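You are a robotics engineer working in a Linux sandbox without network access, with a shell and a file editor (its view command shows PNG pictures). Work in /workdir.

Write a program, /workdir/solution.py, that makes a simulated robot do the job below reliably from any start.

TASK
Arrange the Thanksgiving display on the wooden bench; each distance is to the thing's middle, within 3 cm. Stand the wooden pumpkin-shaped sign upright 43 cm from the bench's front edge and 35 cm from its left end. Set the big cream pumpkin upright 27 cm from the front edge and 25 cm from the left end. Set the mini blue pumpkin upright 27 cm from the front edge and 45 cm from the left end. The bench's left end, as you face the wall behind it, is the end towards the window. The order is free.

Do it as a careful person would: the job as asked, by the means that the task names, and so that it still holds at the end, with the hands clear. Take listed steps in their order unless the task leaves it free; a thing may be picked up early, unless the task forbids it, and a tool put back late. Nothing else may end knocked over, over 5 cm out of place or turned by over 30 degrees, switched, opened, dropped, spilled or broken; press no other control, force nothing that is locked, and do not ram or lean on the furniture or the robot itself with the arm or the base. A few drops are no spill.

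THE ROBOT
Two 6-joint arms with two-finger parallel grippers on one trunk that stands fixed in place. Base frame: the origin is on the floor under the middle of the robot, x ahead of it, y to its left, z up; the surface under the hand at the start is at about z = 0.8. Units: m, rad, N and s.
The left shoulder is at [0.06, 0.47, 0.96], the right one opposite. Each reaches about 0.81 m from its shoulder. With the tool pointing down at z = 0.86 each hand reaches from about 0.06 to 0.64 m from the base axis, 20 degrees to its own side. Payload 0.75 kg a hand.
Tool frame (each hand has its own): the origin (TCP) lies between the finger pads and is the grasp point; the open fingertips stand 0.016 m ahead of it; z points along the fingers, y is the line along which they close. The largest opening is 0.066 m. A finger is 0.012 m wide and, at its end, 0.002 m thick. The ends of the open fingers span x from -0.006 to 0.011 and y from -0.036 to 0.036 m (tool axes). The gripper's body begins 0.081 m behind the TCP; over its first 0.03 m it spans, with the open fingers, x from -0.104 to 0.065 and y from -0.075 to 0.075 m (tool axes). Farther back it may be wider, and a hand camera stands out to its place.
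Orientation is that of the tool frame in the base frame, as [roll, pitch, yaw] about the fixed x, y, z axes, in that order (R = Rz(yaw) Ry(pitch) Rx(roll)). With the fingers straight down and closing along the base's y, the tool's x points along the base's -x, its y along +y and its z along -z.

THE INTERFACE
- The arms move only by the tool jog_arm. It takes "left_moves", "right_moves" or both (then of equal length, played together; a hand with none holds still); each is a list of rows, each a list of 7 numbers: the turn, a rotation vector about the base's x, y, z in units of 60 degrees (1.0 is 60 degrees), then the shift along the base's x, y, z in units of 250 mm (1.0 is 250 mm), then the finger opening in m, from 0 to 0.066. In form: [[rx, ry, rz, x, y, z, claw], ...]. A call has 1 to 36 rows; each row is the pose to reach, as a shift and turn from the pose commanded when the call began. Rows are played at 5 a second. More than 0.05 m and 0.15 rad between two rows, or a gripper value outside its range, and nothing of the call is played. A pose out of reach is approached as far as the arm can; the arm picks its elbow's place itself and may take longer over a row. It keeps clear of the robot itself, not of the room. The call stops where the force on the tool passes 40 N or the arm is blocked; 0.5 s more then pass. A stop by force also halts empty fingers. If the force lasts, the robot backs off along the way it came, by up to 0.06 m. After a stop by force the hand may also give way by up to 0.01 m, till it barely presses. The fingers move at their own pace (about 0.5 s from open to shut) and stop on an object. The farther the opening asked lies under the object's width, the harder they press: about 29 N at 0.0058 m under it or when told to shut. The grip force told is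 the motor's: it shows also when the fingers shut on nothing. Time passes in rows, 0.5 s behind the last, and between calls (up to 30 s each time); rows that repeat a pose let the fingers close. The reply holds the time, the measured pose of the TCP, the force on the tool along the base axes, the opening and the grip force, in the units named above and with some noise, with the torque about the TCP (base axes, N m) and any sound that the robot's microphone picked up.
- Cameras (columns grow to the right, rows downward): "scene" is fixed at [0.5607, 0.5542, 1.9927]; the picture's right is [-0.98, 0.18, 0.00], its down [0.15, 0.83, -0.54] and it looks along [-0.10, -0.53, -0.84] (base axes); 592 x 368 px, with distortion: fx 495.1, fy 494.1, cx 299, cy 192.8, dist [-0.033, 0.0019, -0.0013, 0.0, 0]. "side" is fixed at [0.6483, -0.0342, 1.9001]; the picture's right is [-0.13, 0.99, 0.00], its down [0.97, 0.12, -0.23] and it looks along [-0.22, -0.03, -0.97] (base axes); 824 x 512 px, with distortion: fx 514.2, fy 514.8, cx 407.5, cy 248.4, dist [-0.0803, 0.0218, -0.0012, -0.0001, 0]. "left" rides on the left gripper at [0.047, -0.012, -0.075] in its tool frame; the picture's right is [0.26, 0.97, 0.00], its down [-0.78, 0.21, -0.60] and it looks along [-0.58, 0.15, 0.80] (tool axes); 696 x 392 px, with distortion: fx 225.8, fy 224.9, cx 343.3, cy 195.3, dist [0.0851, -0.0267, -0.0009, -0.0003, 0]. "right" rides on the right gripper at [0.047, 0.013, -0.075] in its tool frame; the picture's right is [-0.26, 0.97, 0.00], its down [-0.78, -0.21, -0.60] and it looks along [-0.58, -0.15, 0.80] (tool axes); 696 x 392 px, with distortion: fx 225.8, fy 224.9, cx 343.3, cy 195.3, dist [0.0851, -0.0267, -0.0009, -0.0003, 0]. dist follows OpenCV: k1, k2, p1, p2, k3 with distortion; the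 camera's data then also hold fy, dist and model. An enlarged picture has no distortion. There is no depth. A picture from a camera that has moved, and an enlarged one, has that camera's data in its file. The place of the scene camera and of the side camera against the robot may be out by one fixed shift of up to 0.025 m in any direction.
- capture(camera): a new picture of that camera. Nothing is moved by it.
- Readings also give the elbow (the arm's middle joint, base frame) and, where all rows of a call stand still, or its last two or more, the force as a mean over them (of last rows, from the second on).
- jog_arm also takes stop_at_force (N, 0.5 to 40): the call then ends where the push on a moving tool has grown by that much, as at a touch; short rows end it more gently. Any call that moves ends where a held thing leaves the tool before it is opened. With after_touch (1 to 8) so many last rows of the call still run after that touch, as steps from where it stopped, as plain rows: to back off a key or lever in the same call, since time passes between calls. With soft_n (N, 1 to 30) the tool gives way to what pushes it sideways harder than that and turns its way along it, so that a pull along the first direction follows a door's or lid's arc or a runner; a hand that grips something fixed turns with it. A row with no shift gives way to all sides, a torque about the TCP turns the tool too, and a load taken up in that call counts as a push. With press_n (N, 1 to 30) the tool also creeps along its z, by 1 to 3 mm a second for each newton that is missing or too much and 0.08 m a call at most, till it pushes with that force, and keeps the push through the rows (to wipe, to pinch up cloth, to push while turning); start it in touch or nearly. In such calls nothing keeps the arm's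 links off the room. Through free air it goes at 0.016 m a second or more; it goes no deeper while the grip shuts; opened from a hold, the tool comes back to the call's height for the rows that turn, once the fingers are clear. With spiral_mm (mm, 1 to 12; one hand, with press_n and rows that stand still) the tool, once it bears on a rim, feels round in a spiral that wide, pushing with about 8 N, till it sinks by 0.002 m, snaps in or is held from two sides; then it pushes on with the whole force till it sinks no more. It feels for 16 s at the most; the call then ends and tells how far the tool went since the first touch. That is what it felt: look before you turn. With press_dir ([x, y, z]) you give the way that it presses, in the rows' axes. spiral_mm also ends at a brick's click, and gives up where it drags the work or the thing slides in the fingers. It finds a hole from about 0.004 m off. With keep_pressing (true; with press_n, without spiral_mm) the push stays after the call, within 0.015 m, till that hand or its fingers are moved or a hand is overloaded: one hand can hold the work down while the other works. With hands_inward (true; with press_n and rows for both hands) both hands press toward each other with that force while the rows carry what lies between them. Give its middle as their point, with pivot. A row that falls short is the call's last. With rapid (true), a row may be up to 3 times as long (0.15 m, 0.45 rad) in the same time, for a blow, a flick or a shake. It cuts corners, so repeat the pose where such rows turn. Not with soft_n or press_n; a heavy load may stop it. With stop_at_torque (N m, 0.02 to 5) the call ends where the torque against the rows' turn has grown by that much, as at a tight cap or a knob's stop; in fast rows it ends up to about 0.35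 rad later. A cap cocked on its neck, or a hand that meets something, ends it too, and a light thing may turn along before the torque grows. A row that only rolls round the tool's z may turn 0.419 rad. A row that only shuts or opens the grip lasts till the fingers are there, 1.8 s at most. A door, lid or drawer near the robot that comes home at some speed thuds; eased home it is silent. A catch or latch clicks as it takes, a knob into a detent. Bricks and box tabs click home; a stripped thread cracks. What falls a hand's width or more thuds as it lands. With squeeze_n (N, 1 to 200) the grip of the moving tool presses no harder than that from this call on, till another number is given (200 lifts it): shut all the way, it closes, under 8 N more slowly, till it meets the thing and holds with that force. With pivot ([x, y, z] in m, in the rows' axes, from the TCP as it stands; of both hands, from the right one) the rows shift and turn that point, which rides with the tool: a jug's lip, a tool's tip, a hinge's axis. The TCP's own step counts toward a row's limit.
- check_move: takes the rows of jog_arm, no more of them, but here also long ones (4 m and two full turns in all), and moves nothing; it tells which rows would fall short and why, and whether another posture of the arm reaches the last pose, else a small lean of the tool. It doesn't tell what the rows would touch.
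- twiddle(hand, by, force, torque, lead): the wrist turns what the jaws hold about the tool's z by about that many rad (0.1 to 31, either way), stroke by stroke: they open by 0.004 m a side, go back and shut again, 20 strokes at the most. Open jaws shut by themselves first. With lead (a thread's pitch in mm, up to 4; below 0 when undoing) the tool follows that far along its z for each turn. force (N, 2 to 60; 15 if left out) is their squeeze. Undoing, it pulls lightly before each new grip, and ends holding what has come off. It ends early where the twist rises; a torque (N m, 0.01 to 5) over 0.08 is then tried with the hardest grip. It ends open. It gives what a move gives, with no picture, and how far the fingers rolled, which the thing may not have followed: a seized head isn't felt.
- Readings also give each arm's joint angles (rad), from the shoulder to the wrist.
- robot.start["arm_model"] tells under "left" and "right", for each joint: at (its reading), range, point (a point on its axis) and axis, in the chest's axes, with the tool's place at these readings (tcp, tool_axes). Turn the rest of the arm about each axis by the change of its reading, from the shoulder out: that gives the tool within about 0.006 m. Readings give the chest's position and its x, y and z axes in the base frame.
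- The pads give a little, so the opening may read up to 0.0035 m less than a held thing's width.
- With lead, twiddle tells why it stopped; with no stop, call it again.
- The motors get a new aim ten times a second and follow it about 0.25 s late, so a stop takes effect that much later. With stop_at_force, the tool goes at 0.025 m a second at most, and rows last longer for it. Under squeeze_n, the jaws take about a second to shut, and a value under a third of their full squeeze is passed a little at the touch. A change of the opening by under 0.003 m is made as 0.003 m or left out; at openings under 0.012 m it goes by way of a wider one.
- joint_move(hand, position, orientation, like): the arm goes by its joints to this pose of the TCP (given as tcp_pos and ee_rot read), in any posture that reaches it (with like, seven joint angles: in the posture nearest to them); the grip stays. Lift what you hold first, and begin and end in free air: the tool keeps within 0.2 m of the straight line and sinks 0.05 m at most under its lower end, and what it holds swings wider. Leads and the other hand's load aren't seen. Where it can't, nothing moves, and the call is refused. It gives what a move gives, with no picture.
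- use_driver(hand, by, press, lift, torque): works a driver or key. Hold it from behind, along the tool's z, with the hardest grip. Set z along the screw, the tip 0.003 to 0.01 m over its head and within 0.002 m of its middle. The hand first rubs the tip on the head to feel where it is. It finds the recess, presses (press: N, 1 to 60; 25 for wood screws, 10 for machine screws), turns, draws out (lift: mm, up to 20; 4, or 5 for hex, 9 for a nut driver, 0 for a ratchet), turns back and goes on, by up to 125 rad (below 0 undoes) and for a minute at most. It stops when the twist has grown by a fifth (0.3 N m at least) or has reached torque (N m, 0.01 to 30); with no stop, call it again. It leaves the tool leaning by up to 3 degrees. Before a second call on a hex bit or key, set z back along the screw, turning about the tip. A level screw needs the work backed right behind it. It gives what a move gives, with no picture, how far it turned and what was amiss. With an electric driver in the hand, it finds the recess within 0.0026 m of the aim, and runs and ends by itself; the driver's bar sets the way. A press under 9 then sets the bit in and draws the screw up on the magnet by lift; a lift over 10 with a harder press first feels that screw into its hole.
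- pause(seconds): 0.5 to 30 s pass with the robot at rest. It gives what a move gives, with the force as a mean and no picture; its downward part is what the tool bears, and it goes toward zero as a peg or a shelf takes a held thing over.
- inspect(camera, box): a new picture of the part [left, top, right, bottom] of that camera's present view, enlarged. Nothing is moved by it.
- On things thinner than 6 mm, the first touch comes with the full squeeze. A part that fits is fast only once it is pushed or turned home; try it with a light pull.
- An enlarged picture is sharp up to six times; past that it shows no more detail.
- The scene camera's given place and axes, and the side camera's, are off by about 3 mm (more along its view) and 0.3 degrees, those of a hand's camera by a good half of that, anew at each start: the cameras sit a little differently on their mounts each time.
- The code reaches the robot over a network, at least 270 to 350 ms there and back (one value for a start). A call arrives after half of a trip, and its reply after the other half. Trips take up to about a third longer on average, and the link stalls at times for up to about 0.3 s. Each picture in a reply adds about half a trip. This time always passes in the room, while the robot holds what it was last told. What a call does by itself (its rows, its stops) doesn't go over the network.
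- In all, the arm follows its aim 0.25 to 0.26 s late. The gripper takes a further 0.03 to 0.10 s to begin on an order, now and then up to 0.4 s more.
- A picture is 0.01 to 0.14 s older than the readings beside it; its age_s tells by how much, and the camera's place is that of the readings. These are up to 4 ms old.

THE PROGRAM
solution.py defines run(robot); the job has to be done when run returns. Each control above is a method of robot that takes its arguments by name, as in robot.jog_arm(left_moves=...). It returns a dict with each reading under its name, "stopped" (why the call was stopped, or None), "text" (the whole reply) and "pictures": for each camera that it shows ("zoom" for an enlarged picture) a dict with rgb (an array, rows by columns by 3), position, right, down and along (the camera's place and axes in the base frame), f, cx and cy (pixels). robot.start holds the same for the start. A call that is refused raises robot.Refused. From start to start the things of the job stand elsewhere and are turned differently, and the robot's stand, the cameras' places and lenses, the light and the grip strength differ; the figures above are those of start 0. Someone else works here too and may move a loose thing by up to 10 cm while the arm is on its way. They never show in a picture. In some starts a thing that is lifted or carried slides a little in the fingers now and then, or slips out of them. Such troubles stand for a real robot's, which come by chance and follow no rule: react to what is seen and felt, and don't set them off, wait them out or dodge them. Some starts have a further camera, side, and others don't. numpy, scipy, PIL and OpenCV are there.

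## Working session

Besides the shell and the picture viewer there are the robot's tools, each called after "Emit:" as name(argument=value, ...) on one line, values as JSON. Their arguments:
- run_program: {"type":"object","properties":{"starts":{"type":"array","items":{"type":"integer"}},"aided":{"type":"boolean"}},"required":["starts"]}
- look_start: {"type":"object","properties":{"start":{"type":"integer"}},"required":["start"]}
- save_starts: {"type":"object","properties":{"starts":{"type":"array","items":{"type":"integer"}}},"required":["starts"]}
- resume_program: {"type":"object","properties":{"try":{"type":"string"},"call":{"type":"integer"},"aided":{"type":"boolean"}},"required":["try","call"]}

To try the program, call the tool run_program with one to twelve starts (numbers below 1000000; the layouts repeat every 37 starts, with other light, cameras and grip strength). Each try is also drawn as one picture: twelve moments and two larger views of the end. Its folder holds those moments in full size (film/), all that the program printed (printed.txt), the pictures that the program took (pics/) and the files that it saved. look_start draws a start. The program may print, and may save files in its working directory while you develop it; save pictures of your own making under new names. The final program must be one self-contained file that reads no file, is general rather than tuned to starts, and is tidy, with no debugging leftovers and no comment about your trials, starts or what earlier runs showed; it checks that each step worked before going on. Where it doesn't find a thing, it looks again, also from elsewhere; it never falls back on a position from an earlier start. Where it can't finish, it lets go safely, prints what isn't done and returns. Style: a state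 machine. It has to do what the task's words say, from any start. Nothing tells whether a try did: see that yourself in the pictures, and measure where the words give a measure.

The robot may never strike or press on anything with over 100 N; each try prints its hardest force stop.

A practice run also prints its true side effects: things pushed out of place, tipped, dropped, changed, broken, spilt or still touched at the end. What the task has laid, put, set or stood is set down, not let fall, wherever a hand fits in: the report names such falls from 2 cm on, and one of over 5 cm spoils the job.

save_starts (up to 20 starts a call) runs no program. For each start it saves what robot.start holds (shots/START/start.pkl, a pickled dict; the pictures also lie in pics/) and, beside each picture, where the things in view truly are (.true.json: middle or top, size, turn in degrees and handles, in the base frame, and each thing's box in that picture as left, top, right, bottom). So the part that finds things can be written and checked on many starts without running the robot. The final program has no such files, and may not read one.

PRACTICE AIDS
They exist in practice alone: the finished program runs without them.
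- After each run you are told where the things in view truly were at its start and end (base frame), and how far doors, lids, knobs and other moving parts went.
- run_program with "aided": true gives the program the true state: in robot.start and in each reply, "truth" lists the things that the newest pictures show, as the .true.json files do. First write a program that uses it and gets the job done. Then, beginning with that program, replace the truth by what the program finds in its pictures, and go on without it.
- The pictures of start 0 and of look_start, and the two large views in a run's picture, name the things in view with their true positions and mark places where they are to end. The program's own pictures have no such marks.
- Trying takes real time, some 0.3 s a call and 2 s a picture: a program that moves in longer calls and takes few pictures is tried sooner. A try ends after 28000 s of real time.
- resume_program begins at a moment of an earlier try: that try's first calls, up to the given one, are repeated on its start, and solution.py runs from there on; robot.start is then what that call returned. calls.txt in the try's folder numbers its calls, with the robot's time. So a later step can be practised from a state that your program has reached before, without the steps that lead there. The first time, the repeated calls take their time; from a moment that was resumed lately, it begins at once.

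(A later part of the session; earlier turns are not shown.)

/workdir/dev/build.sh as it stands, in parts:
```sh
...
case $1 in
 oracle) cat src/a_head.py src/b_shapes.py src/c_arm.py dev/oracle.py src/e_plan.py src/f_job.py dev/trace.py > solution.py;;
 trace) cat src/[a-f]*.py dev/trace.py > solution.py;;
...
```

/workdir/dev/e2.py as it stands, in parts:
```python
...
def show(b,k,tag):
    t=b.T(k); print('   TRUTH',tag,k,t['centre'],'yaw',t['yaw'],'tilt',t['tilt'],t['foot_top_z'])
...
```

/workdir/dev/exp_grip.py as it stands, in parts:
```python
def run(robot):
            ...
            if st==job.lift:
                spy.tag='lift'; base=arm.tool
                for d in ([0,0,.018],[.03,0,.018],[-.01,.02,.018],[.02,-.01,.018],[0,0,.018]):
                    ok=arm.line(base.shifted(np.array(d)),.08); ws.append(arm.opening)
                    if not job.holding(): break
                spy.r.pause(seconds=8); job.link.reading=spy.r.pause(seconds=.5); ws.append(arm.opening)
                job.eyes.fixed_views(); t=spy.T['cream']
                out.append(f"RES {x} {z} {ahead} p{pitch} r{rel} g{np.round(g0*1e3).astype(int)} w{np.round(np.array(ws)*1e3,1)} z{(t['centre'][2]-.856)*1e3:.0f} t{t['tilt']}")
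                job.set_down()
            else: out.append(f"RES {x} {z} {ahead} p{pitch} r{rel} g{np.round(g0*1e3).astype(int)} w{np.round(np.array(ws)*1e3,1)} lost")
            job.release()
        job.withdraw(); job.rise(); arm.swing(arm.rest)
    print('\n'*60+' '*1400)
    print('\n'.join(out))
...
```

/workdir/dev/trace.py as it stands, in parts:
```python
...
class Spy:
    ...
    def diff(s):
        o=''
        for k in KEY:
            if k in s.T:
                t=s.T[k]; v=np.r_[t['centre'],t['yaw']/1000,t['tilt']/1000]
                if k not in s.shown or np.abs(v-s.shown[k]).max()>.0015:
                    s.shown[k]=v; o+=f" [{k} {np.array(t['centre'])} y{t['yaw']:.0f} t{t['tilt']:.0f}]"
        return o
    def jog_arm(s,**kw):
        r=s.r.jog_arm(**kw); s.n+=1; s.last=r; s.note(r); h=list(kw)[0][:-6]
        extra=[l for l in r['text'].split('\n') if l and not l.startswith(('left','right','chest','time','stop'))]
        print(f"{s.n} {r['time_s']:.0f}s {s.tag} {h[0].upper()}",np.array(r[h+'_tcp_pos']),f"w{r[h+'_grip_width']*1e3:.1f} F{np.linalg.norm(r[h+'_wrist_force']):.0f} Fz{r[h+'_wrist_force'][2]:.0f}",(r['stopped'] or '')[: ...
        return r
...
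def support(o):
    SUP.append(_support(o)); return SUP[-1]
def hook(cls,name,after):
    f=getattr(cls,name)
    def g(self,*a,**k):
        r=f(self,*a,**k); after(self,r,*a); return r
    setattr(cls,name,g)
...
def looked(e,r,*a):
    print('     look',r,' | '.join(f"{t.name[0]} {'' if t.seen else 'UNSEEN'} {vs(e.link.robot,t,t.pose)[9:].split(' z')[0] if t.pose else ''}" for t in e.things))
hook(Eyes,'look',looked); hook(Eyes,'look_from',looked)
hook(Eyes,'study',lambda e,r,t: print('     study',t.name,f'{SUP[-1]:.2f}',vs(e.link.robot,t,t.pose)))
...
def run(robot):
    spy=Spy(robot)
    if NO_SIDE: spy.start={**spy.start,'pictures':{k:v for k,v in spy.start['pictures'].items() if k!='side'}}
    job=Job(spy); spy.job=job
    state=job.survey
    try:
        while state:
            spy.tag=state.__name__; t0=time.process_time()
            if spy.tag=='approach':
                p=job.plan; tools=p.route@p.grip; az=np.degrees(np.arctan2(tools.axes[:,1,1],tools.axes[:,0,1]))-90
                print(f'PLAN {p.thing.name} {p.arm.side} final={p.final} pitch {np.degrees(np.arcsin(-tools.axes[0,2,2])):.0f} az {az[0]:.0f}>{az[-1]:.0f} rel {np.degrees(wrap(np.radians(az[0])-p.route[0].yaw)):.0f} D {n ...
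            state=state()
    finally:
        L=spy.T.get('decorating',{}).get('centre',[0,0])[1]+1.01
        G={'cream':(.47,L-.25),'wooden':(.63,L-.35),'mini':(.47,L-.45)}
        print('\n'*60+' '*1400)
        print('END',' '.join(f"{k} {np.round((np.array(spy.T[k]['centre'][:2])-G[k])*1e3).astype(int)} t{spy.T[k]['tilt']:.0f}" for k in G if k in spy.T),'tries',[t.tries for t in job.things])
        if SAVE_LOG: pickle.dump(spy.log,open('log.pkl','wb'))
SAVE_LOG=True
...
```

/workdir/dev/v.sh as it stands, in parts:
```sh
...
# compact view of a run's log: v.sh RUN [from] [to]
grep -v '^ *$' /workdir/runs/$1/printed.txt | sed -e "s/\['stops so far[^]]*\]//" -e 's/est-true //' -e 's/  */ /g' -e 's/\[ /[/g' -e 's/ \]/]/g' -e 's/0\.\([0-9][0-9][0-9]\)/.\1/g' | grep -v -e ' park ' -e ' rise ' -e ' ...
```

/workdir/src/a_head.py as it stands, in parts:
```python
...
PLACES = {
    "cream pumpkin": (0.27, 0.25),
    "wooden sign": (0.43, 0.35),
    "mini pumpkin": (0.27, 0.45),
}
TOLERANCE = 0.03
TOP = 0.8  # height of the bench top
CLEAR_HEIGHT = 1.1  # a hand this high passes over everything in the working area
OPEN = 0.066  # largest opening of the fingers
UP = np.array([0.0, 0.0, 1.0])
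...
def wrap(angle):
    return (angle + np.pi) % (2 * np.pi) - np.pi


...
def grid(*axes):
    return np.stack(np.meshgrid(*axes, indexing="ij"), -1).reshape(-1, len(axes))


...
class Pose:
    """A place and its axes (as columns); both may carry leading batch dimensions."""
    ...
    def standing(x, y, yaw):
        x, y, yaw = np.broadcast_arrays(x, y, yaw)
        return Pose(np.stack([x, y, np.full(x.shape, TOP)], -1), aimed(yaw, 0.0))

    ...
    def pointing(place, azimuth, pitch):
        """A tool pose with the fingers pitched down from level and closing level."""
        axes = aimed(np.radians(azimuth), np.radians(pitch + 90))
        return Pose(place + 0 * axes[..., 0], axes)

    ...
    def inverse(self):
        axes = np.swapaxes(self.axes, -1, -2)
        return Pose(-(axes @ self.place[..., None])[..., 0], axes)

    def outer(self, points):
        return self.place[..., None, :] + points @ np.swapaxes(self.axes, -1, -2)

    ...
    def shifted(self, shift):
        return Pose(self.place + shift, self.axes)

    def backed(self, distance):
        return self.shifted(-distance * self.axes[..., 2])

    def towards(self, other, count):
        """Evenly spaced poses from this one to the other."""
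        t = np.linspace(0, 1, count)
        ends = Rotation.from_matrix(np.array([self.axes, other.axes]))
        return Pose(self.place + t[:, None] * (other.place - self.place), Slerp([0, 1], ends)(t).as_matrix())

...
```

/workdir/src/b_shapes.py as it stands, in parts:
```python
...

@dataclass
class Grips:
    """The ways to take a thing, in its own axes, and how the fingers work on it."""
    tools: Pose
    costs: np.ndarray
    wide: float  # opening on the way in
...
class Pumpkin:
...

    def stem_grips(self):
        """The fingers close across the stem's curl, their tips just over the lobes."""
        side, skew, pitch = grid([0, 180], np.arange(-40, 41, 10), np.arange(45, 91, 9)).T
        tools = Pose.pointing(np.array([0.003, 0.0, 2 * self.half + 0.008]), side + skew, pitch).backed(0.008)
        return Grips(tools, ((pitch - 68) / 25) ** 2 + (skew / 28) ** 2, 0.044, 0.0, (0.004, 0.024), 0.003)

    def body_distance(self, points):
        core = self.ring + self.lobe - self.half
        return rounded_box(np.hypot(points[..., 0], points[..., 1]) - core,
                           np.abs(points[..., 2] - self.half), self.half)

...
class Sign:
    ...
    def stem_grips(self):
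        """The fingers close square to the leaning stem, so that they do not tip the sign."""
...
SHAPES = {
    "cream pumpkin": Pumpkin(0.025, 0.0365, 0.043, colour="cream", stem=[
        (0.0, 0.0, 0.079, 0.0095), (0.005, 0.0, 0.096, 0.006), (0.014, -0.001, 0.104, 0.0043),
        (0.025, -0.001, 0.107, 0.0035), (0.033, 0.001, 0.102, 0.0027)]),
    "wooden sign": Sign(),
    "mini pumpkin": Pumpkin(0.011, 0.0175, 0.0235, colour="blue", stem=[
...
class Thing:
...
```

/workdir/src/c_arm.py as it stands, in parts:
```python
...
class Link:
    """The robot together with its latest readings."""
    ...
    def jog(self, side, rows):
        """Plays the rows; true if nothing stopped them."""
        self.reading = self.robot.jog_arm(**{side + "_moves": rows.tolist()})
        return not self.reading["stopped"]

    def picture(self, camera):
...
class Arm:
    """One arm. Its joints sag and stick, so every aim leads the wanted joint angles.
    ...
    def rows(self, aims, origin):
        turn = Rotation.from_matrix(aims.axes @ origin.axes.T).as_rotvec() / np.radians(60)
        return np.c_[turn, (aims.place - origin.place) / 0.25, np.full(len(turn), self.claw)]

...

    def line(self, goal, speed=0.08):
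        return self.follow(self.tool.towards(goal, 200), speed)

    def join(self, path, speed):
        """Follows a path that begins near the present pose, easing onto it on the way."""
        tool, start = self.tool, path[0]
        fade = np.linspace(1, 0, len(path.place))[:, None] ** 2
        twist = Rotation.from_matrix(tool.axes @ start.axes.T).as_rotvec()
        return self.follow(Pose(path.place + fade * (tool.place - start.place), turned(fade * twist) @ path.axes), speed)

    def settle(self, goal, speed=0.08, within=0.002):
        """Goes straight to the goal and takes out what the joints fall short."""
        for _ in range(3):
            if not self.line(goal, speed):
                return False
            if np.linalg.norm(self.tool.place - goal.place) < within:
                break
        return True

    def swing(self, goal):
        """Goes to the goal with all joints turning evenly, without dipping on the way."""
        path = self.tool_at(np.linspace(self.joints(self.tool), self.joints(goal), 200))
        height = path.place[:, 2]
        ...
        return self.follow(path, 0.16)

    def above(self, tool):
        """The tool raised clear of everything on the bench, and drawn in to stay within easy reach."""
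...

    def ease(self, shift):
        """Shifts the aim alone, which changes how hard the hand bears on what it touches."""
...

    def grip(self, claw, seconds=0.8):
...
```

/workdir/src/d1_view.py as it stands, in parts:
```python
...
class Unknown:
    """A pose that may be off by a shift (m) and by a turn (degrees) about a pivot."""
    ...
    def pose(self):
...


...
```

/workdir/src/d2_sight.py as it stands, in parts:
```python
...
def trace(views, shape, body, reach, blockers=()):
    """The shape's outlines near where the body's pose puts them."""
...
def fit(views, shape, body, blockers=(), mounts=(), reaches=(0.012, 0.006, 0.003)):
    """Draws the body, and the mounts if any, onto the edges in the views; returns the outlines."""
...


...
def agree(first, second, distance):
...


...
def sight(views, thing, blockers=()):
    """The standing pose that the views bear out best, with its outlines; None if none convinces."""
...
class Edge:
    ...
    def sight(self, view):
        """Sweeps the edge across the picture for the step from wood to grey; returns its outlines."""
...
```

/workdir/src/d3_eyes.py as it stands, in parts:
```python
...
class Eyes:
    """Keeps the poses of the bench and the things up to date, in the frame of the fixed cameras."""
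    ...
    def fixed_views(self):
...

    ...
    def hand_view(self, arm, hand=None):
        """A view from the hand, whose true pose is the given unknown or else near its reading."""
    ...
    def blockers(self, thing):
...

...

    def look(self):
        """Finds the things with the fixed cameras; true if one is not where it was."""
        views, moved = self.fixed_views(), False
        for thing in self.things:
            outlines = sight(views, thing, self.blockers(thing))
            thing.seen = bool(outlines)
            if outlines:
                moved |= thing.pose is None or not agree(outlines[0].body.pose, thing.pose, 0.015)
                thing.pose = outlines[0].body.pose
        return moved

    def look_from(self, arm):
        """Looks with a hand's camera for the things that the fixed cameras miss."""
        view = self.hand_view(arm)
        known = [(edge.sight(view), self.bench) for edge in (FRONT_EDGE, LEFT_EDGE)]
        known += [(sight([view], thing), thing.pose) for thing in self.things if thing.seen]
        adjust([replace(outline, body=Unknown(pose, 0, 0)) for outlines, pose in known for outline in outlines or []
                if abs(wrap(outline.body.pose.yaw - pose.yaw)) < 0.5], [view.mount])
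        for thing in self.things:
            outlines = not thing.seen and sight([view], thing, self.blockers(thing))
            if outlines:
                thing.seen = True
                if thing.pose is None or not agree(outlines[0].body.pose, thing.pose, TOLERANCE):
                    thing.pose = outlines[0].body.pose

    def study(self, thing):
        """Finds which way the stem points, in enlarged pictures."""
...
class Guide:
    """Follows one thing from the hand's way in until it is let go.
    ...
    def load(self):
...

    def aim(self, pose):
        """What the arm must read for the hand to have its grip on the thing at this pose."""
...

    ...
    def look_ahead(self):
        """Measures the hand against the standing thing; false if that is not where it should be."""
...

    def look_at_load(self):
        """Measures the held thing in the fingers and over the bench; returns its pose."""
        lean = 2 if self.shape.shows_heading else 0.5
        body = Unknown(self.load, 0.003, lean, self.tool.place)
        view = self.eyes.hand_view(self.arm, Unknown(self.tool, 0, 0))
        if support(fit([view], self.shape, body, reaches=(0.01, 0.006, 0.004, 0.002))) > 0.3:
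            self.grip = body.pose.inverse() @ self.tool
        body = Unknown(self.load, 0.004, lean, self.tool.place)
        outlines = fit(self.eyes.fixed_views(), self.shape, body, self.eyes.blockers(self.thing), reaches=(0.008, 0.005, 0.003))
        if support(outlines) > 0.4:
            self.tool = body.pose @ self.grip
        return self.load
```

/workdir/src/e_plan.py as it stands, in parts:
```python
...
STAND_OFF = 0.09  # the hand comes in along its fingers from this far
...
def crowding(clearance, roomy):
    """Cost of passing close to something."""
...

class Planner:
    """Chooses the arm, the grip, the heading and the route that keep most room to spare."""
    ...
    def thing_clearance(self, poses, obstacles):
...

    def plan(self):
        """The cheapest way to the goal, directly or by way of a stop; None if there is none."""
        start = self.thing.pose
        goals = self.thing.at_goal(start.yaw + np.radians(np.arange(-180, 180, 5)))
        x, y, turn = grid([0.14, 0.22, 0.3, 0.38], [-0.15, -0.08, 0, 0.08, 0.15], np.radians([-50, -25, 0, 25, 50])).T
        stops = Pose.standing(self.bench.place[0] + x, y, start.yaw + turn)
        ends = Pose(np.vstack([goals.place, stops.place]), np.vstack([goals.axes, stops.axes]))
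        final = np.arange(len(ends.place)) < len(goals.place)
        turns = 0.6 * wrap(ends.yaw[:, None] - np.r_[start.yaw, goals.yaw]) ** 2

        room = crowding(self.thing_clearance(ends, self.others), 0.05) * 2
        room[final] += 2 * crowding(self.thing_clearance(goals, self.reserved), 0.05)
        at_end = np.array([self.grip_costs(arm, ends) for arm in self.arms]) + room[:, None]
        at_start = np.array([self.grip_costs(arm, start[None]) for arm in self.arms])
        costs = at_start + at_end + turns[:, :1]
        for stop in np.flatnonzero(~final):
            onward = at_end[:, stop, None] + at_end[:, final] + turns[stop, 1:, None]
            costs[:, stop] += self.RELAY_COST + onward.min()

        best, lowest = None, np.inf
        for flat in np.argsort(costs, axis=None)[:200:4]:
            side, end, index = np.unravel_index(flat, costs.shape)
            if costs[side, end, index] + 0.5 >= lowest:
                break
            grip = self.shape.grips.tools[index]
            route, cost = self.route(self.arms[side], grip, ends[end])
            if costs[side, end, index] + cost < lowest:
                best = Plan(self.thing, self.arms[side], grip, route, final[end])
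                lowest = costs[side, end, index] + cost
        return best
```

Emit:
run_program(starts=[3,4,2,9], aided=true)

```text
start 3: the program ran to its end; ended at 781 s after 324 calls; force stops 0; side effects: none; picture: runs/013_start3/film.png
truly, at the start (base frame, m): wooden pumpkin sign middle [0.434, -0.265, 0.922], turned 0.0 degrees; decorating bench middle [0.666, -0.69, 0.4], turned 0.0 degrees; cream pumpkin middle [0.262, -0.059, 0.856], turned -131.0 degrees; mini pumpkin middle [0.24, -0.221, 0.83], turned -11.0 degrees
truly, at the end (base frame, m): wooden pumpkin sign middle [0.434, -0.265, 0.922], turned 0.0 degrees; decorating bench middle [0.666, -0.69, 0.4], turned 0.0 degrees; cream pumpkin middle [0.298, -0.068, 0.856], turned -124.0 degrees; mini pumpkin middle [0.24, -0.221, 0.83], turned -11.0 degrees
truly, parts that move: left bench drawer slides from 0 (shut) to 360 (open) mm: 0 at the start, 0 to 0 on the way, 0 at the end
lift L [ 0.31  -0.064  0.903] w11.9 F6 Fz-6   
302 764s lift L [ 0.309 -0.063  0.904] w43.7 F5 Fz-4   
303 768s lift L [ 0.25  -0.032  0.978] w43.7 F3 Fz-3   
304 771s lift L [ 0.249 -0.033  1.099] w43.7 F6 Fz1   
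305 776s lift L [0.427 0.375 1.102] w43.7 F16 Fz5   
306 780s lift L [0.299 0.559 1.103] w43.7 F3 Fz1   




























































                                                                                                                                                                                                                                                                                                                                                                                                                                                                                                                                                                                                                                                                                                                                                                                                                                                                                                                                                                                                                                                                                                                                                                                                                                                                                                                                                                                                                                                        
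RES 5 97 6 p90 r0 g[  6  -1 103] w[11.5  0.   0. ] z0 t0
RES 5 97 6 p81 r180 g[  5   0 104] w[11.9 11.9 11.9 11.9 11.9 11.9 11.9] z16 t3
RES 5 97 6 p68 r180 g[  6  -1 104] w[11.9 11.9 11.9 11.9 11.9 11.9 11.9] z20 t0
RES 3 94 8 p68 r180 g[  5  -1 102] w[11.9 11.9  0.   0. ] z0 t0
RES 7 99 6 p54 r180 g[ 10   1 104] w[11.5 11.5 11.5 11.5 11.5 11.5 11.5] z18 t0
RES 9 100 6 p63 r0 g[  6  -1 105] w[11.9 11.9 11.5 11.9 11.5 11.9 11.5] z13 t1
RES 7 98 6 p72 r0 g[  3   0 103] w[0.] lost
RES 6 97 4 p54 r0 g[  5   2 102] w[17.5 11.9 11.9 11.9 11.9 11.9 11.9] z11 t1
RES 4 95 6 p45 r180 g[  8   1 100] w[11.9 11.9 11.9 11.9 11.9 11.9 11.9] z17 t1
RES 8 98 6 p40 r0 g[  3  -1 103] w[11.9 11.9 11.9 11.9 11.9 11.9 11.9] z13 t0

start 4: the program ran to its end; ended at 820 s after 363 calls; force stops 0; side effects: none; picture: runs/013_start4/film.png
truly, at the start (base frame, m): wooden pumpkin sign middle [0.645, -0.406, 0.922], turned 0.0 degrees; decorating bench middle [0.666, -0.69, 0.4], turned 0.0 degrees; cream pumpkin middle [0.306, -0.209, 0.856], turned -110.0 degrees; mini pumpkin middle [0.325, -0.414, 0.83], turned 42.0 degrees; left bench drawer middle [0.407, -0.077, 0.669], slid to 0.0 (shut 0.0, open 0.36)
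truly, at the end (base frame, m): wooden pumpkin sign middle [0.645, -0.406, 0.922], turned 0.0 degrees; decorating bench middle [0.666, -0.69, 0.4], turned 0.0 degrees; cream pumpkin middle [0.311, -0.203, 0.856], turned -116.0 degrees; mini pumpkin middle [0.325, -0.414, 0.83], turned 42.0 degrees
truly, parts that move: left bench drawer slides from 0 (shut) to 360 (open) mm: 0 at the start, 0 to 0 on the way, 0 at the end
R [ 0.314 -0.207  0.906] w12.0 F7 Fz-2   
340 807s lift R [ 0.312 -0.206  0.905] w43.9 F4 Fz-3   
341 811s lift R [ 0.252 -0.173  0.974] w43.9 F4 Fz-1   
342 814s lift R [ 0.252 -0.174  1.101] w43.9 F2 Fz-2   
343 820s lift R [ 0.299 -0.559  1.101] w43.9 F1 Fz0   




























































                                                                                                                                                                                                                                                                                                                                                                                                                                                                                                                                                                                                                                                                                                                                                                                                                                                                                                                                                                                                                                                                                                                                                                                                                                                                                                                                                                                                                                                        
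RES 5 97 6 p90 r0 g[  4  -1 103] w[17.7 11.7 11.7 11.7 11.7 11.7 11.7] z12 t1
RES 5 97 6 p81 r180 g[  5   0 105] w[12.2 12.  12.  12.  12.  12.  12. ] z19 t1
RES 5 97 6 p68 r180 g[  8   1 103] w[12. 12. 12. 12. 12. 12. 12.] z19 t0
RES 3 94 8 p68 r180 g[  5  -1 103] w[16.9 12.  12.  12.  12.  12.  12. ] z15 t0
RES 7 99 6 p54 r180 g[  9   0 105] w[12.  12.  12.  11.7 11.7 11.7 11.7] z18 t0
RES 9 100 6 p63 r0 g[  4  -1 106] w[12. 12. 12. 12. 12. 12. 12.] z17 t2
RES 7 98 6 p72 r0 g[  4   0 105] w[17.9 11.7 11.7 11.7 11.7 11.7 11.7] z14 t3
RES 6 97 4 p54 r0 g[  3  -1 100] w[19.5 19.5 19.5 19.5 19.5 19.5 19.5] z17 t0
RES 4 95 6 p45 r180 g[10 -1 99] w[17.7 11.4 11.4 11.4 11.4 11.4 11.4] z17 t1
RES 8 98 6 p40 r0 g[  3  -1 104] w[12.2 12.  12.  12.  12.  12.  12. ] z19 t1

start 2: the program ran to its end; ended at 366 s after 186 calls; force stops 0; side effects: none; picture: runs/013_start2/film.png
truly, at the start (base frame, m): wooden pumpkin sign middle [0.647, -0.174, 0.922], turned 0.0 degrees; decorating bench middle [0.666, -0.64, 0.4], turned 0.0 degrees; cream pumpkin middle [0.392, 0.014, 0.856], turned -117.0 degrees; mini pumpkin middle [0.412, -0.137, 0.83], turned -171.0 degrees
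truly, at the end (base frame, m): wooden pumpkin sign middle [0.647, -0.174, 0.922], turned 0.0 degrees; decorating bench middle [0.666, -0.64, 0.4], turned 0.0 degrees; cream pumpkin middle [0.379, 0.026, 0.856], turned -109.0 degrees; mini pumpkin middle [0.412, -0.137, 0.83], turned -171.0 degrees
 [-9  1  8] [-0.9 -1.9 -1.3] est-true [-14   2   9] yaw -1 z 9/0 tilt 1/1 grip [  4   1 105]
166 342s lift L [0.379 0.024 0.905] w11.7 F3 Fz1   
     load 0.59 0.50 E [-9  1  9] [-1.  -1.8 -1.3] est-true [-15   2   9] yaw -2 z 9/0 tilt 0/0 grip [  4   1 105]
170 346s lift L [0.38  0.024 0.905] w11.7 F7 Fz4   
     load 0.60 0.50 E [-9  1  9] [-1.  -1.8 -1.3] est-true [-15   2   9] yaw -2 z 9/0 tilt 1/0 grip [  5   1 105]
174 348s lift L [0.378 0.026 0.905] w11.7 F6 Fz-5    [cream [0.379 0.026 0.856] y-109 t0]
175 351s lift L [0.377 0.027 0.905] w43.8 F4 Fz-3   
176 356s lift L [0.315 0.048 0.98 ] w43.8 F7 Fz-3   
177 359s lift L [0.316 0.049 1.1  ] w43.8 F2 Fz-1   
178 366s lift L [0.3   0.556 1.102] w43.8 F6 Fz5   




























































                                                                                                                                                                                                                                                                                                                                                                                                                                                                                                                                                                                                                                                                                                                                                                                                                                                                                                                                                                                                                                                                                                                                                                                                                                                                                                                                                               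                                                                                         
RES 9 100 6 p63 r0 g[  4   0 106] w[11.7 11.7 11.7 11.7 11.7 11.7 11.7] z15 t1
RES 7 98 6 p72 r0 g[  4  -1 102] w[18.  11.7 11.7 11.7 11.7 11.7 11.7] z11 t1
RES 6 97 4 p54 r0 g[  3   1 102] w[18.3 12.  12.  12.  12.  12.  12. ] z11 t1
RES 8 98 6 p40 r0 g[  2   0 104] w[12.  12.  12.  11.7 11.7 11.7 12. ] z16 t1

start 9: the program ran to its end; ended at 316 s after 141 calls; force stops 0; side effects: none; picture: runs/013_start9/film.png
truly, at the start (base frame, m): wooden pumpkin sign middle [0.565, -0.149, 0.922], turned 0.0 degrees; decorating bench middle [0.666, -0.69, 0.4], turned 0.0 degrees; cream pumpkin middle [0.364, 0.002, 0.856], turned -104.0 degrees; mini pumpkin middle [0.346, -0.147, 0.83], turned 90.0 degrees; tall foam gourd middle [0.35, -1.05, 0.869], turned 0.0 degrees
truly, at the end (base frame, m): wooden pumpkin sign middle [0.565, -0.149, 0.922], turned 0.0 degrees; decorating bench middle [0.666, -0.69, 0.4], turned 0.0 degrees; cream pumpkin middle [0.4, 0.002, 0.856], turned -93.0 degrees; mini pumpkin middle [0.346, -0.147, 0.83], turned 90.0 degrees
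] yaw 0 z -0/0 tilt 0/0 off [ 0.   0.3 25.5]
123 277s align L [0.368 0.002 0.904] w43.7 F8 Fz-2   
     ahead True 0.64 E [ 1  4 -1] [-0.7 -1.  -0.3] est-true [0 0 0] yaw -0 z -0/0 tilt 0/0 off [ 0.6 -1.   0.9]
125 281s take L [0.368 0.002 0.905] w11.8 F13 Fz-0   
126 283s lift L [0.367 0.003 0.913] w11.8 F8 Fz-6    [cream [0.363 0.007 0.864] y-101 t0]
127 286s lift L [0.399 0.002 0.93 ] w0.0 F4 Fz1 stopped in row 8 (left hand): the held thing left the tool; the commanded pose is now the    [cream [0.4   0.002 0.856] y-93 t0]
130 301s lift L [0.399 0.002 0.929] w44.0 F6 Fz-1   
131 305s lift L [0.332 0.013 0.992] w44.0 F5 Fz-2   
132 308s lift L [0.332 0.012 1.098] w44.0 F2 Fz-1   
133 316s lift L [0.299 0.56  1.107] w44.0 F7 Fz5   




























































                                                                                                                                                                                                                                                                                                                                                                                                                                                                                                                                                                                                                                                                                                                                                                                                                                                                                                                                                                                                                                                                                                                                                                                                                                                                                                                                                                                                                                                        
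RES 9 100 6 p63 r0 g[  6   1 106] w[12.9 11.8 11.8 11.8 11.8 11.8 11.8] z13 t1
RES 7 98 6 p72 r0 g[  4   0 103] w[19.2 19.2 11.8 11.8 11.8 11.8 11.8] z3 t3
RES 6 97 4 p54 r0 g[  2   0 101] w[18.5 18.5 18.5 18.5 18.5 18.5 18.5] z14 t1
RES 8 98 6 p40 r0 g[  3   1 103] w[11.8 11.8  0.   0. ] z0 t0
```

```bash
cd /workdir; python3 - <<'EOF'
p='src/b_shapes.py'; s=open(p).read()
i=s.index('    def stem_grips(self):\n        """The fingers close across'); j=s.index('    def body_distance',i)
s=s[:i]+'''    def stem_grips(self):
        """The fingers close across the stem's curl, above its tapered foot."""
        side, skew, pitch = grid([0, 180], np.arange(-30, 31, 10), np.arange(45, 91, 9)).T
        tools = Pose.pointing(np.array([0.0075, 0.0, 0.099]), side + skew, pitch).backed(0.006)
        costs = ((pitch - 66) / 25) ** 2 + (skew / 22) ** 2 + 0.4 * (side == 0)
        return Grips(tools, costs, 0.044, 0.0, (0.004, 0.024), 0.003)

'''+s[j:]
s=s.replace("}\n\n\n\n@dataclass","}\n\n\n@dataclass")
open(p,'w').write(s)

p='src/c_arm.py'; s=open(p).read()
s=s.replace('''        """Plays the rows; true if nothing stopped them."""
        self.reading = self.robot.jog_arm(**{side + "_moves": rows.tolist()})
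        return not self.reading["stopped"]
''','''        """Plays the rows; true if they were taken and nothing stopped them."""
        try:
            self.reading = self.robot.jog_arm(**{side + "_moves": rows.tolist()})
        except self.robot.Refused:
            return False
        return not self.reading["stopped"]
''')
open(p,'w').write(s)

p='src/d3_eyes.py'; s=open(p).read()
i=s.index('    def look(self):'); j=s.index('    def look_from')
s=s[:i]+'''    def look(self):
        """Finds the things with the fixed cameras; true if one is not where it was."""
        self.fixed_views()
        return self.locate(self.things)

    def locate(self, things):
        """Finds these things in the latest fixed views; true if one is not where it was."""
        moved = False
        for thing in things:
            outlines = sight(self.views.values(), thing, self.blockers(thing))
            thing.seen = bool(outlines)
            if outlines:
                moved |= thing.pose is None or not agree(outlines[0].body.pose, thing.pose, 0.015)
                thing.pose = outlines[0].body.pose
        return moved

'''+s[j:]
i=s.index('    def look_at_load(self):')
s=s[:i]+'''    def look_at_load(self):
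        """Measures the held thing, first in the fingers and then over the bench."""
        lean = 2 if self.shape.shows_heading else 0.5
        body = Unknown(self.load, 0.003, lean, self.tool.place)
        view = self.eyes.hand_view(self.arm, Unknown(self.tool, 0, 0))
        if support(fit([view], self.shape, body, reaches=(0.01, 0.006, 0.004, 0.002))) > 0.3:
            self.grip = body.pose.inverse() @ self.tool
        views = self.eyes.fixed_views()
        body = Unknown(self.load, [0.004, 0.004, 0.003 if len(views) > 1 else 0.001], lean, self.tool.place)
        if support(fit(views, self.shape, body, self.eyes.blockers(self.thing), reaches=(0.008, 0.005, 0.003))) > 0.4:
            self.tool = body.pose @ self.grip
        self.thing.pose = self.load
        return self.load
'''
open(p,'w').write(s)

p='src/e_plan.py'; s=open(p).read()
s=s.replace('''    def plan(self):
        """The cheapest way to the goal, directly or by way of a stop; None if there is none."""''','''    def plan(self, aside):
        """The cheapest way to the goal, directly or by way of a stop, or else just aside; or None."""''')
s=s.replace('''        for stop in np.flatnonzero(~final):
            onward = at_end[:, stop, None] + at_end[:, final] + turns[stop, 1:, None]
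            costs[:, stop] += self.RELAY_COST + onward.min()
''','''        for stop in np.flatnonzero(~final):
            if aside:
                stays = np.linalg.norm(ends.place[stop] - start.place) < 0.06
                costs[:, stop] += np.inf if stays else crowding(self.thing_clearance(ends[stop], self.reserved), 0.1)
            else:
                onward = at_end[:, stop, None] + at_end[:, final] + turns[stop, 1:, None]
                costs[:, stop] += self.RELAY_COST + onward.min()
''')
open(p,'w').write(s)
EOF
cat > src/f_job.py <<'EOF'


# ----------------------------------------------------------------------- state machine

class Job:
    """Each state does one step, checks it, and returns the next state."""
    GOOD_ENOUGH = 0.014  # a thing measured farther than this from its place is moved again
    LIFT = 0.014  # things are carried so low that a slip does no harm
    LEG = 0.08  # a load is measured again after this much of its route
    LEAN = np.radians(2.5)
    MAX_TRIES = 16
    # Places (x, y) with azimuth and pitch from which the left hand's camera overlooks the bench.
    LOOKOUTS = [((0.24, 0.2), -15, 90), ((0.36, 0.15), -25, 72), ((0.2, 0.36), -30, 90), ((0.52, 0.12), -30, 60)]

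    def __init__(self, robot):
        self.link = Link(robot)
        self.arms = [Arm(self.link, side) for side in ("left", "right")]
        self.things = [Thing(name, SHAPES[name]) for name in PLACES]
        self.eyes = Eyes(self.link, self.arms, self.things)
        self.plan = self.guide = None

    def run(self):
        state = self.survey
        while state:
            state = state()

    # Steps that several states share.

    def holding(self):
        low, high = self.plan.thing.shape.grips.held
        return low < self.plan.arm.opening < high

    def lookouts(self, arm):
        """Brings the hand to one lookout after the other."""
        arm.grip(OPEN, 0.4)
        for (x, y), azimuth, pitch in self.LOOKOUTS:
            place = np.array([x, y * arm.outward, CLEAR_HEIGHT + 0.02])
            if arm.swing(Pose.pointing(place, azimuth * arm.outward, pitch)):
                yield

    def steer(self, pose, within):
        """Brings the held thing upright to the pose, going by the cameras; false if that is stopped."""
        arm, guide = self.plan.arm, self.guide
        for _ in range(3):
            if not arm.line(guide.aim(pose), 0.04) or not self.holding():
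                return False
            now = guide.look_at_load()
            if np.linalg.norm(now.place - pose.place) < within and now.tilt < self.LEAN:
                break
        return True

    # The states.

    def survey(self):
        """Finds the bench's edges, and from them where each thing belongs."""
        left, right = self.arms
        right.swing(right.rest)
        for count in (2, len(self.LOOKOUTS)):
            views = [self.eyes.hand_view(left) for _ in islice(self.lookouts(left), count)]
            left.swing(left.rest)
            if self.eyes.survey(views):
                for thing in self.things:
                    from_front, from_left = PLACES[thing.name]
                    thing.goal = self.eyes.bench.outer(np.array([[from_front, -from_left, 0.0]]))[0]
                return self.inspect
        return self.finish

    def inspect(self):
        """Measures all things with both hands out of the way."""
        self.eyes.look()
        return self.choose if all(thing.seen for thing in self.things) else self.search

    def search(self):
        """Looks with the hands' cameras for what the fixed ones do not show."""
        for arm in self.arms:
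            if not all(thing.seen for thing in self.things):
                for _ in self.lookouts(arm):
                    self.eyes.look_from(arm)
                    if all(thing.seen for thing in self.things):
                        break
                arm.swing(arm.rest)
        return self.choose

    def choose(self):
        """Plans the next move; if the things block each other, one is moved aside."""
        due = [thing for thing in self.things
               if thing.seen and thing.miss > self.GOOD_ENOUGH and thing.tries < self.MAX_TRIES]
        for aside in (False, True):
            for thing in due:
                if not (aside and thing.miss < TOLERANCE):
                    self.eyes.study(thing)
                    self.plan = Planner(self.arms, self.eyes.bench, thing, self.things).plan(aside)
                    if self.plan:
                        thing.tries += 1
                        return self.approach
        return self.finish

    def approach(self):
        """Comes down in front of the grip, and turns back if anything was moved meanwhile."""
        arm, thing = self.plan.arm, self.plan.thing
        near = (thing.pose @ self.plan.grip).backed(STAND_OFF)
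        arm.grip(thing.shape.grips.wide, 0.4)
        if not arm.swing(arm.above(near)) or self.eyes.look():
            return self.park
        return self.align if arm.line(near, 0.1) and not self.eyes.look() else self.rise

    def align(self):
        """Closes in on the grip under the hand camera's guidance."""
        arm, thing = self.plan.arm, self.plan.thing
        guide = self.guide = Guide(self.eyes, arm, thing, self.plan.grip)
        if not guide.look_ahead():
            return self.rise
        for back in (0.05, 0.025):
            if not arm.line(guide.aim(thing.pose).backed(back), 0.06) or not guide.look_ahead():
                return self.withdraw
        return self.take if arm.settle(guide.aim(thing.pose), 0.04) else self.withdraw

    def take(self):
        arm, thing, guide = self.plan.arm, self.plan.thing, self.guide
        if not guide.look_ahead():
            return self.withdraw
        if np.linalg.norm(guide.aim(thing.pose).place - arm.tool.place) > 0.003:
            arm.settle(guide.aim(thing.pose), 0.03)
        guide.grip = thing.pose.inverse() @ guide.tool
        arm.grip(thing.shape.grips.tight, 1.2)
        return self.lift if self.holding() else self.release

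    def lift(self):
        arm, thing = self.plan.arm, self.plan.thing
        raised = thing.pose.shifted(self.LIFT * UP)
        if not arm.line(arm.tool.shifted((0.008 + thing.shape.grips.sag) * UP), 0.03) or not self.holding():
            return self.set_down
        self.guide.look_at_load()
        return self.carry if self.steer(raised, 0.008) else self.level

    def carry(self):
        """Follows the route leg by leg, as long as the load is held and its neighbours stay put."""
        arm, guide, route = self.plan.arm, self.guide, self.plan.route.shifted(self.LIFT * UP)
        others = [thing for thing in self.things if thing is not self.plan.thing]
        run = np.cumsum(np.linalg.norm(np.diff(route.place, axis=0), axis=1) + 0.1 * np.abs(wrap(np.diff(route.yaw))))
        ends = np.linspace(0, run[-1], int(run[-1] / self.LEG) + 2)[1:-1]
        for leg in np.split(np.arange(len(route.place)), np.searchsorted(run, ends)):
            if self.eyes.locate(others) or not arm.join(guide.aim(route[leg]), 0.06) or not self.holding():
                return self.level
            guide.look_at_load()
        return self.set_down if self.steer(route[-1].shifted(-0.005 * UP), 0.005) else self.level

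    def level(self):
        """After a carry was cut short, brings the load upright over the spot where it is."""
        if self.holding():
            self.steer(self.guide.look_at_load().upright().shifted(0.01 * UP), 0.008)
        return self.set_down

    def set_down(self):
        """Lowers the load until the hand falls short of its aim, which shows that the bench bears it."""
        arm, sag = self.plan.arm, self.plan.thing.shape.grips.sag
        tool, short = arm.tool, 0.0
        for _ in range(8):
            if not self.holding():
                break
            height = arm.tool.place[2] - 0.006
            if not arm.line(tool.shifted((height - tool.place[2]) * UP), 0.02):
                break
            short += arm.tool.place[2] - height
            if short > sag + 0.014 or short > sag + 0.005 and self.guide.look_at_load().place[2] < TOP + 0.005:
                arm.ease((short - sag) * UP)
                break
        return self.release

    def release(self):
        thing = self.plan.thing
        thing.pose = self.guide.load.upright()
        self.plan.arm.grip(thing.shape.grips.wide, 1.6)
        return self.withdraw

    def withdraw(self):
        arm = self.plan.arm
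        arm.line(arm.tool.backed(STAND_OFF).shifted(0.01 * UP), 0.06)
        return self.rise

    def rise(self):
        arm = self.plan.arm
        arm.line(arm.above(arm.tool), 0.12)
        return self.park

    def park(self):
        self.plan.arm.swing(self.plan.arm.rest)
        return self.inspect

    def finish(self):
        """Tells what is not done."""
        if self.eyes.bench is None:
            print("Not done: the bench's edges were not found, so nothing was moved.")
            return
        for thing in self.things:
            if not thing.seen:
                print(f"Not done: the {thing.name} was not found standing upright.")
            elif thing.miss > TOLERANCE:
                print(f"Not done: the {thing.name} stands {100 * thing.miss:.0f} cm from its place.")


def run(robot):
    Job(robot).run()
EOF
python3 - <<'EOF'
p='/workdir/src/a_head.py'; s=open(p).read()
s=s.replace('''    def towards(self, other, count):''','''    def upright(self):
        """Standing on the bench, at the same spot and with the same heading."""
        return Pose.standing(self.place[0], self.place[1], self.yaw)

    def towards(self, other, count):''')
open(p,'w').write(s)
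p='/workdir/src/c_arm.py'; s=open(p).read()
s=s.replace("def settle(self, goal, speed=0.08, within=0.002):","def settle(self, goal, speed):").replace("< within:\n                break","< 0.0025:\n                break").replace("def line(self, goal, speed=0.08)","def line(self, goal, speed)")
open(p,'w').write(s)
p='/workdir/dev/trace.py'; s=open(p).read()
s=s.replace("hook(Eyes,'look',looked);","hook(Eyes,'locate',lambda e,r,*a: (r or e.link.robot.tag=='inspect' or not all(t.seen for t in e.things)) and looked(e,r));")
s=s.replace("print('\\n'*60+' '*1400)","print(' '*1400)")
s=s.replace("if SAVE_LOG: pickle","if SAVE_LOG: pickle")
open(p,'w').write(s)
EOF
cat > dev/sum.py <<'EOF'
import sys,re,glob,numpy as np
# one line for each plan of the runs:  sum.py PREFIX
for d in sorted(glob.glob(f'/workdir/runs/{sys.argv[1]}*'),key=lambda d:int(d.split('start')[1])):
    L=[l for l in open(d+'/printed.txt').read().split('\n') if l.strip()]
    print(d.split('/')[-1],[l.strip() for l in L if l.strip().startswith(('END','Not done','Trace'))], re.findall(r'\d+s',''.join(l for l in L if re.match(r'\d+ \d+s',l))[-200:])[-1:])
    parts=re.split(r'\nPLAN ','\n'.join(L))[1:]
    for p in parts:
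        h=p.split('\n')[0]; tags=[t for t in re.findall(r'\n\d+ \d+s (\w+) ',p)]
        ws=[float(w) for w in re.findall(r's (?:take|lift|carry|level|set_down) .*? w([\d.]+)',p)]
        loads=re.findall(r'load ([\d.]+) ([\d.]+) .*?est-true \[(.*?)\] yaw (\S+) z (\S+)/(\S+) tilt (\S+)/(\S+)',p)
        why=('' if 'set_down' in tags else ' ENDS@'+([t for t in tags if t not in('rise','park','withdraw','release','search')] or ['-'])[-1])+(' LEVEL' if 'level' in tags else '')+(' MOVED' if 'look True' in p else '')+(' UNSEEN' if 'UNSEEN' in p else '')+(' AHEADFAIL' if 'ahead False' in p else '')+(' SLIP' if 'held thing left' in p else '')+(' FORCE' if 'passed its limit' in p else '')+(' BLOCK' if 'block' in p else '')+(' SEARCH' if 'search' in tags else '')
        if len(sys.argv)>2 and not why: continue
        s=''
        if loads:
            z=[float(l[5]) for l in loads]; ez=[float(l[4])-float(l[5]) for l in loads]
            s=f" z {min(z[1:-1] or z):.0f}..{max(z):.0f} dz {min(ez):.0f}..{max(ez):.0f} tilt {max(float(l[7]) for l in loads):.0f}/{loads[-1][7]} sup {min(float(l[0]) for l in loads):.2f} {min(float(l[1]) for l in loads):.2f}"
        F=max([int(f) for f in re.findall(r' F(\d+)',p)] or [0]); w=[x for x in ws if x<ws[0]+1 or 1]
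        h=re.sub(r' (pumpkin|sign)| to \[.*?\]|final=|pitch ','',h).replace('True','fin').replace('False','RELAY')
        print('   ',h,f"w{ws[-1]:.0f}" if ws else '',f'F{F}',s,why)
EOF
dev/build.sh trace
```

```text
1395 solution.py
```

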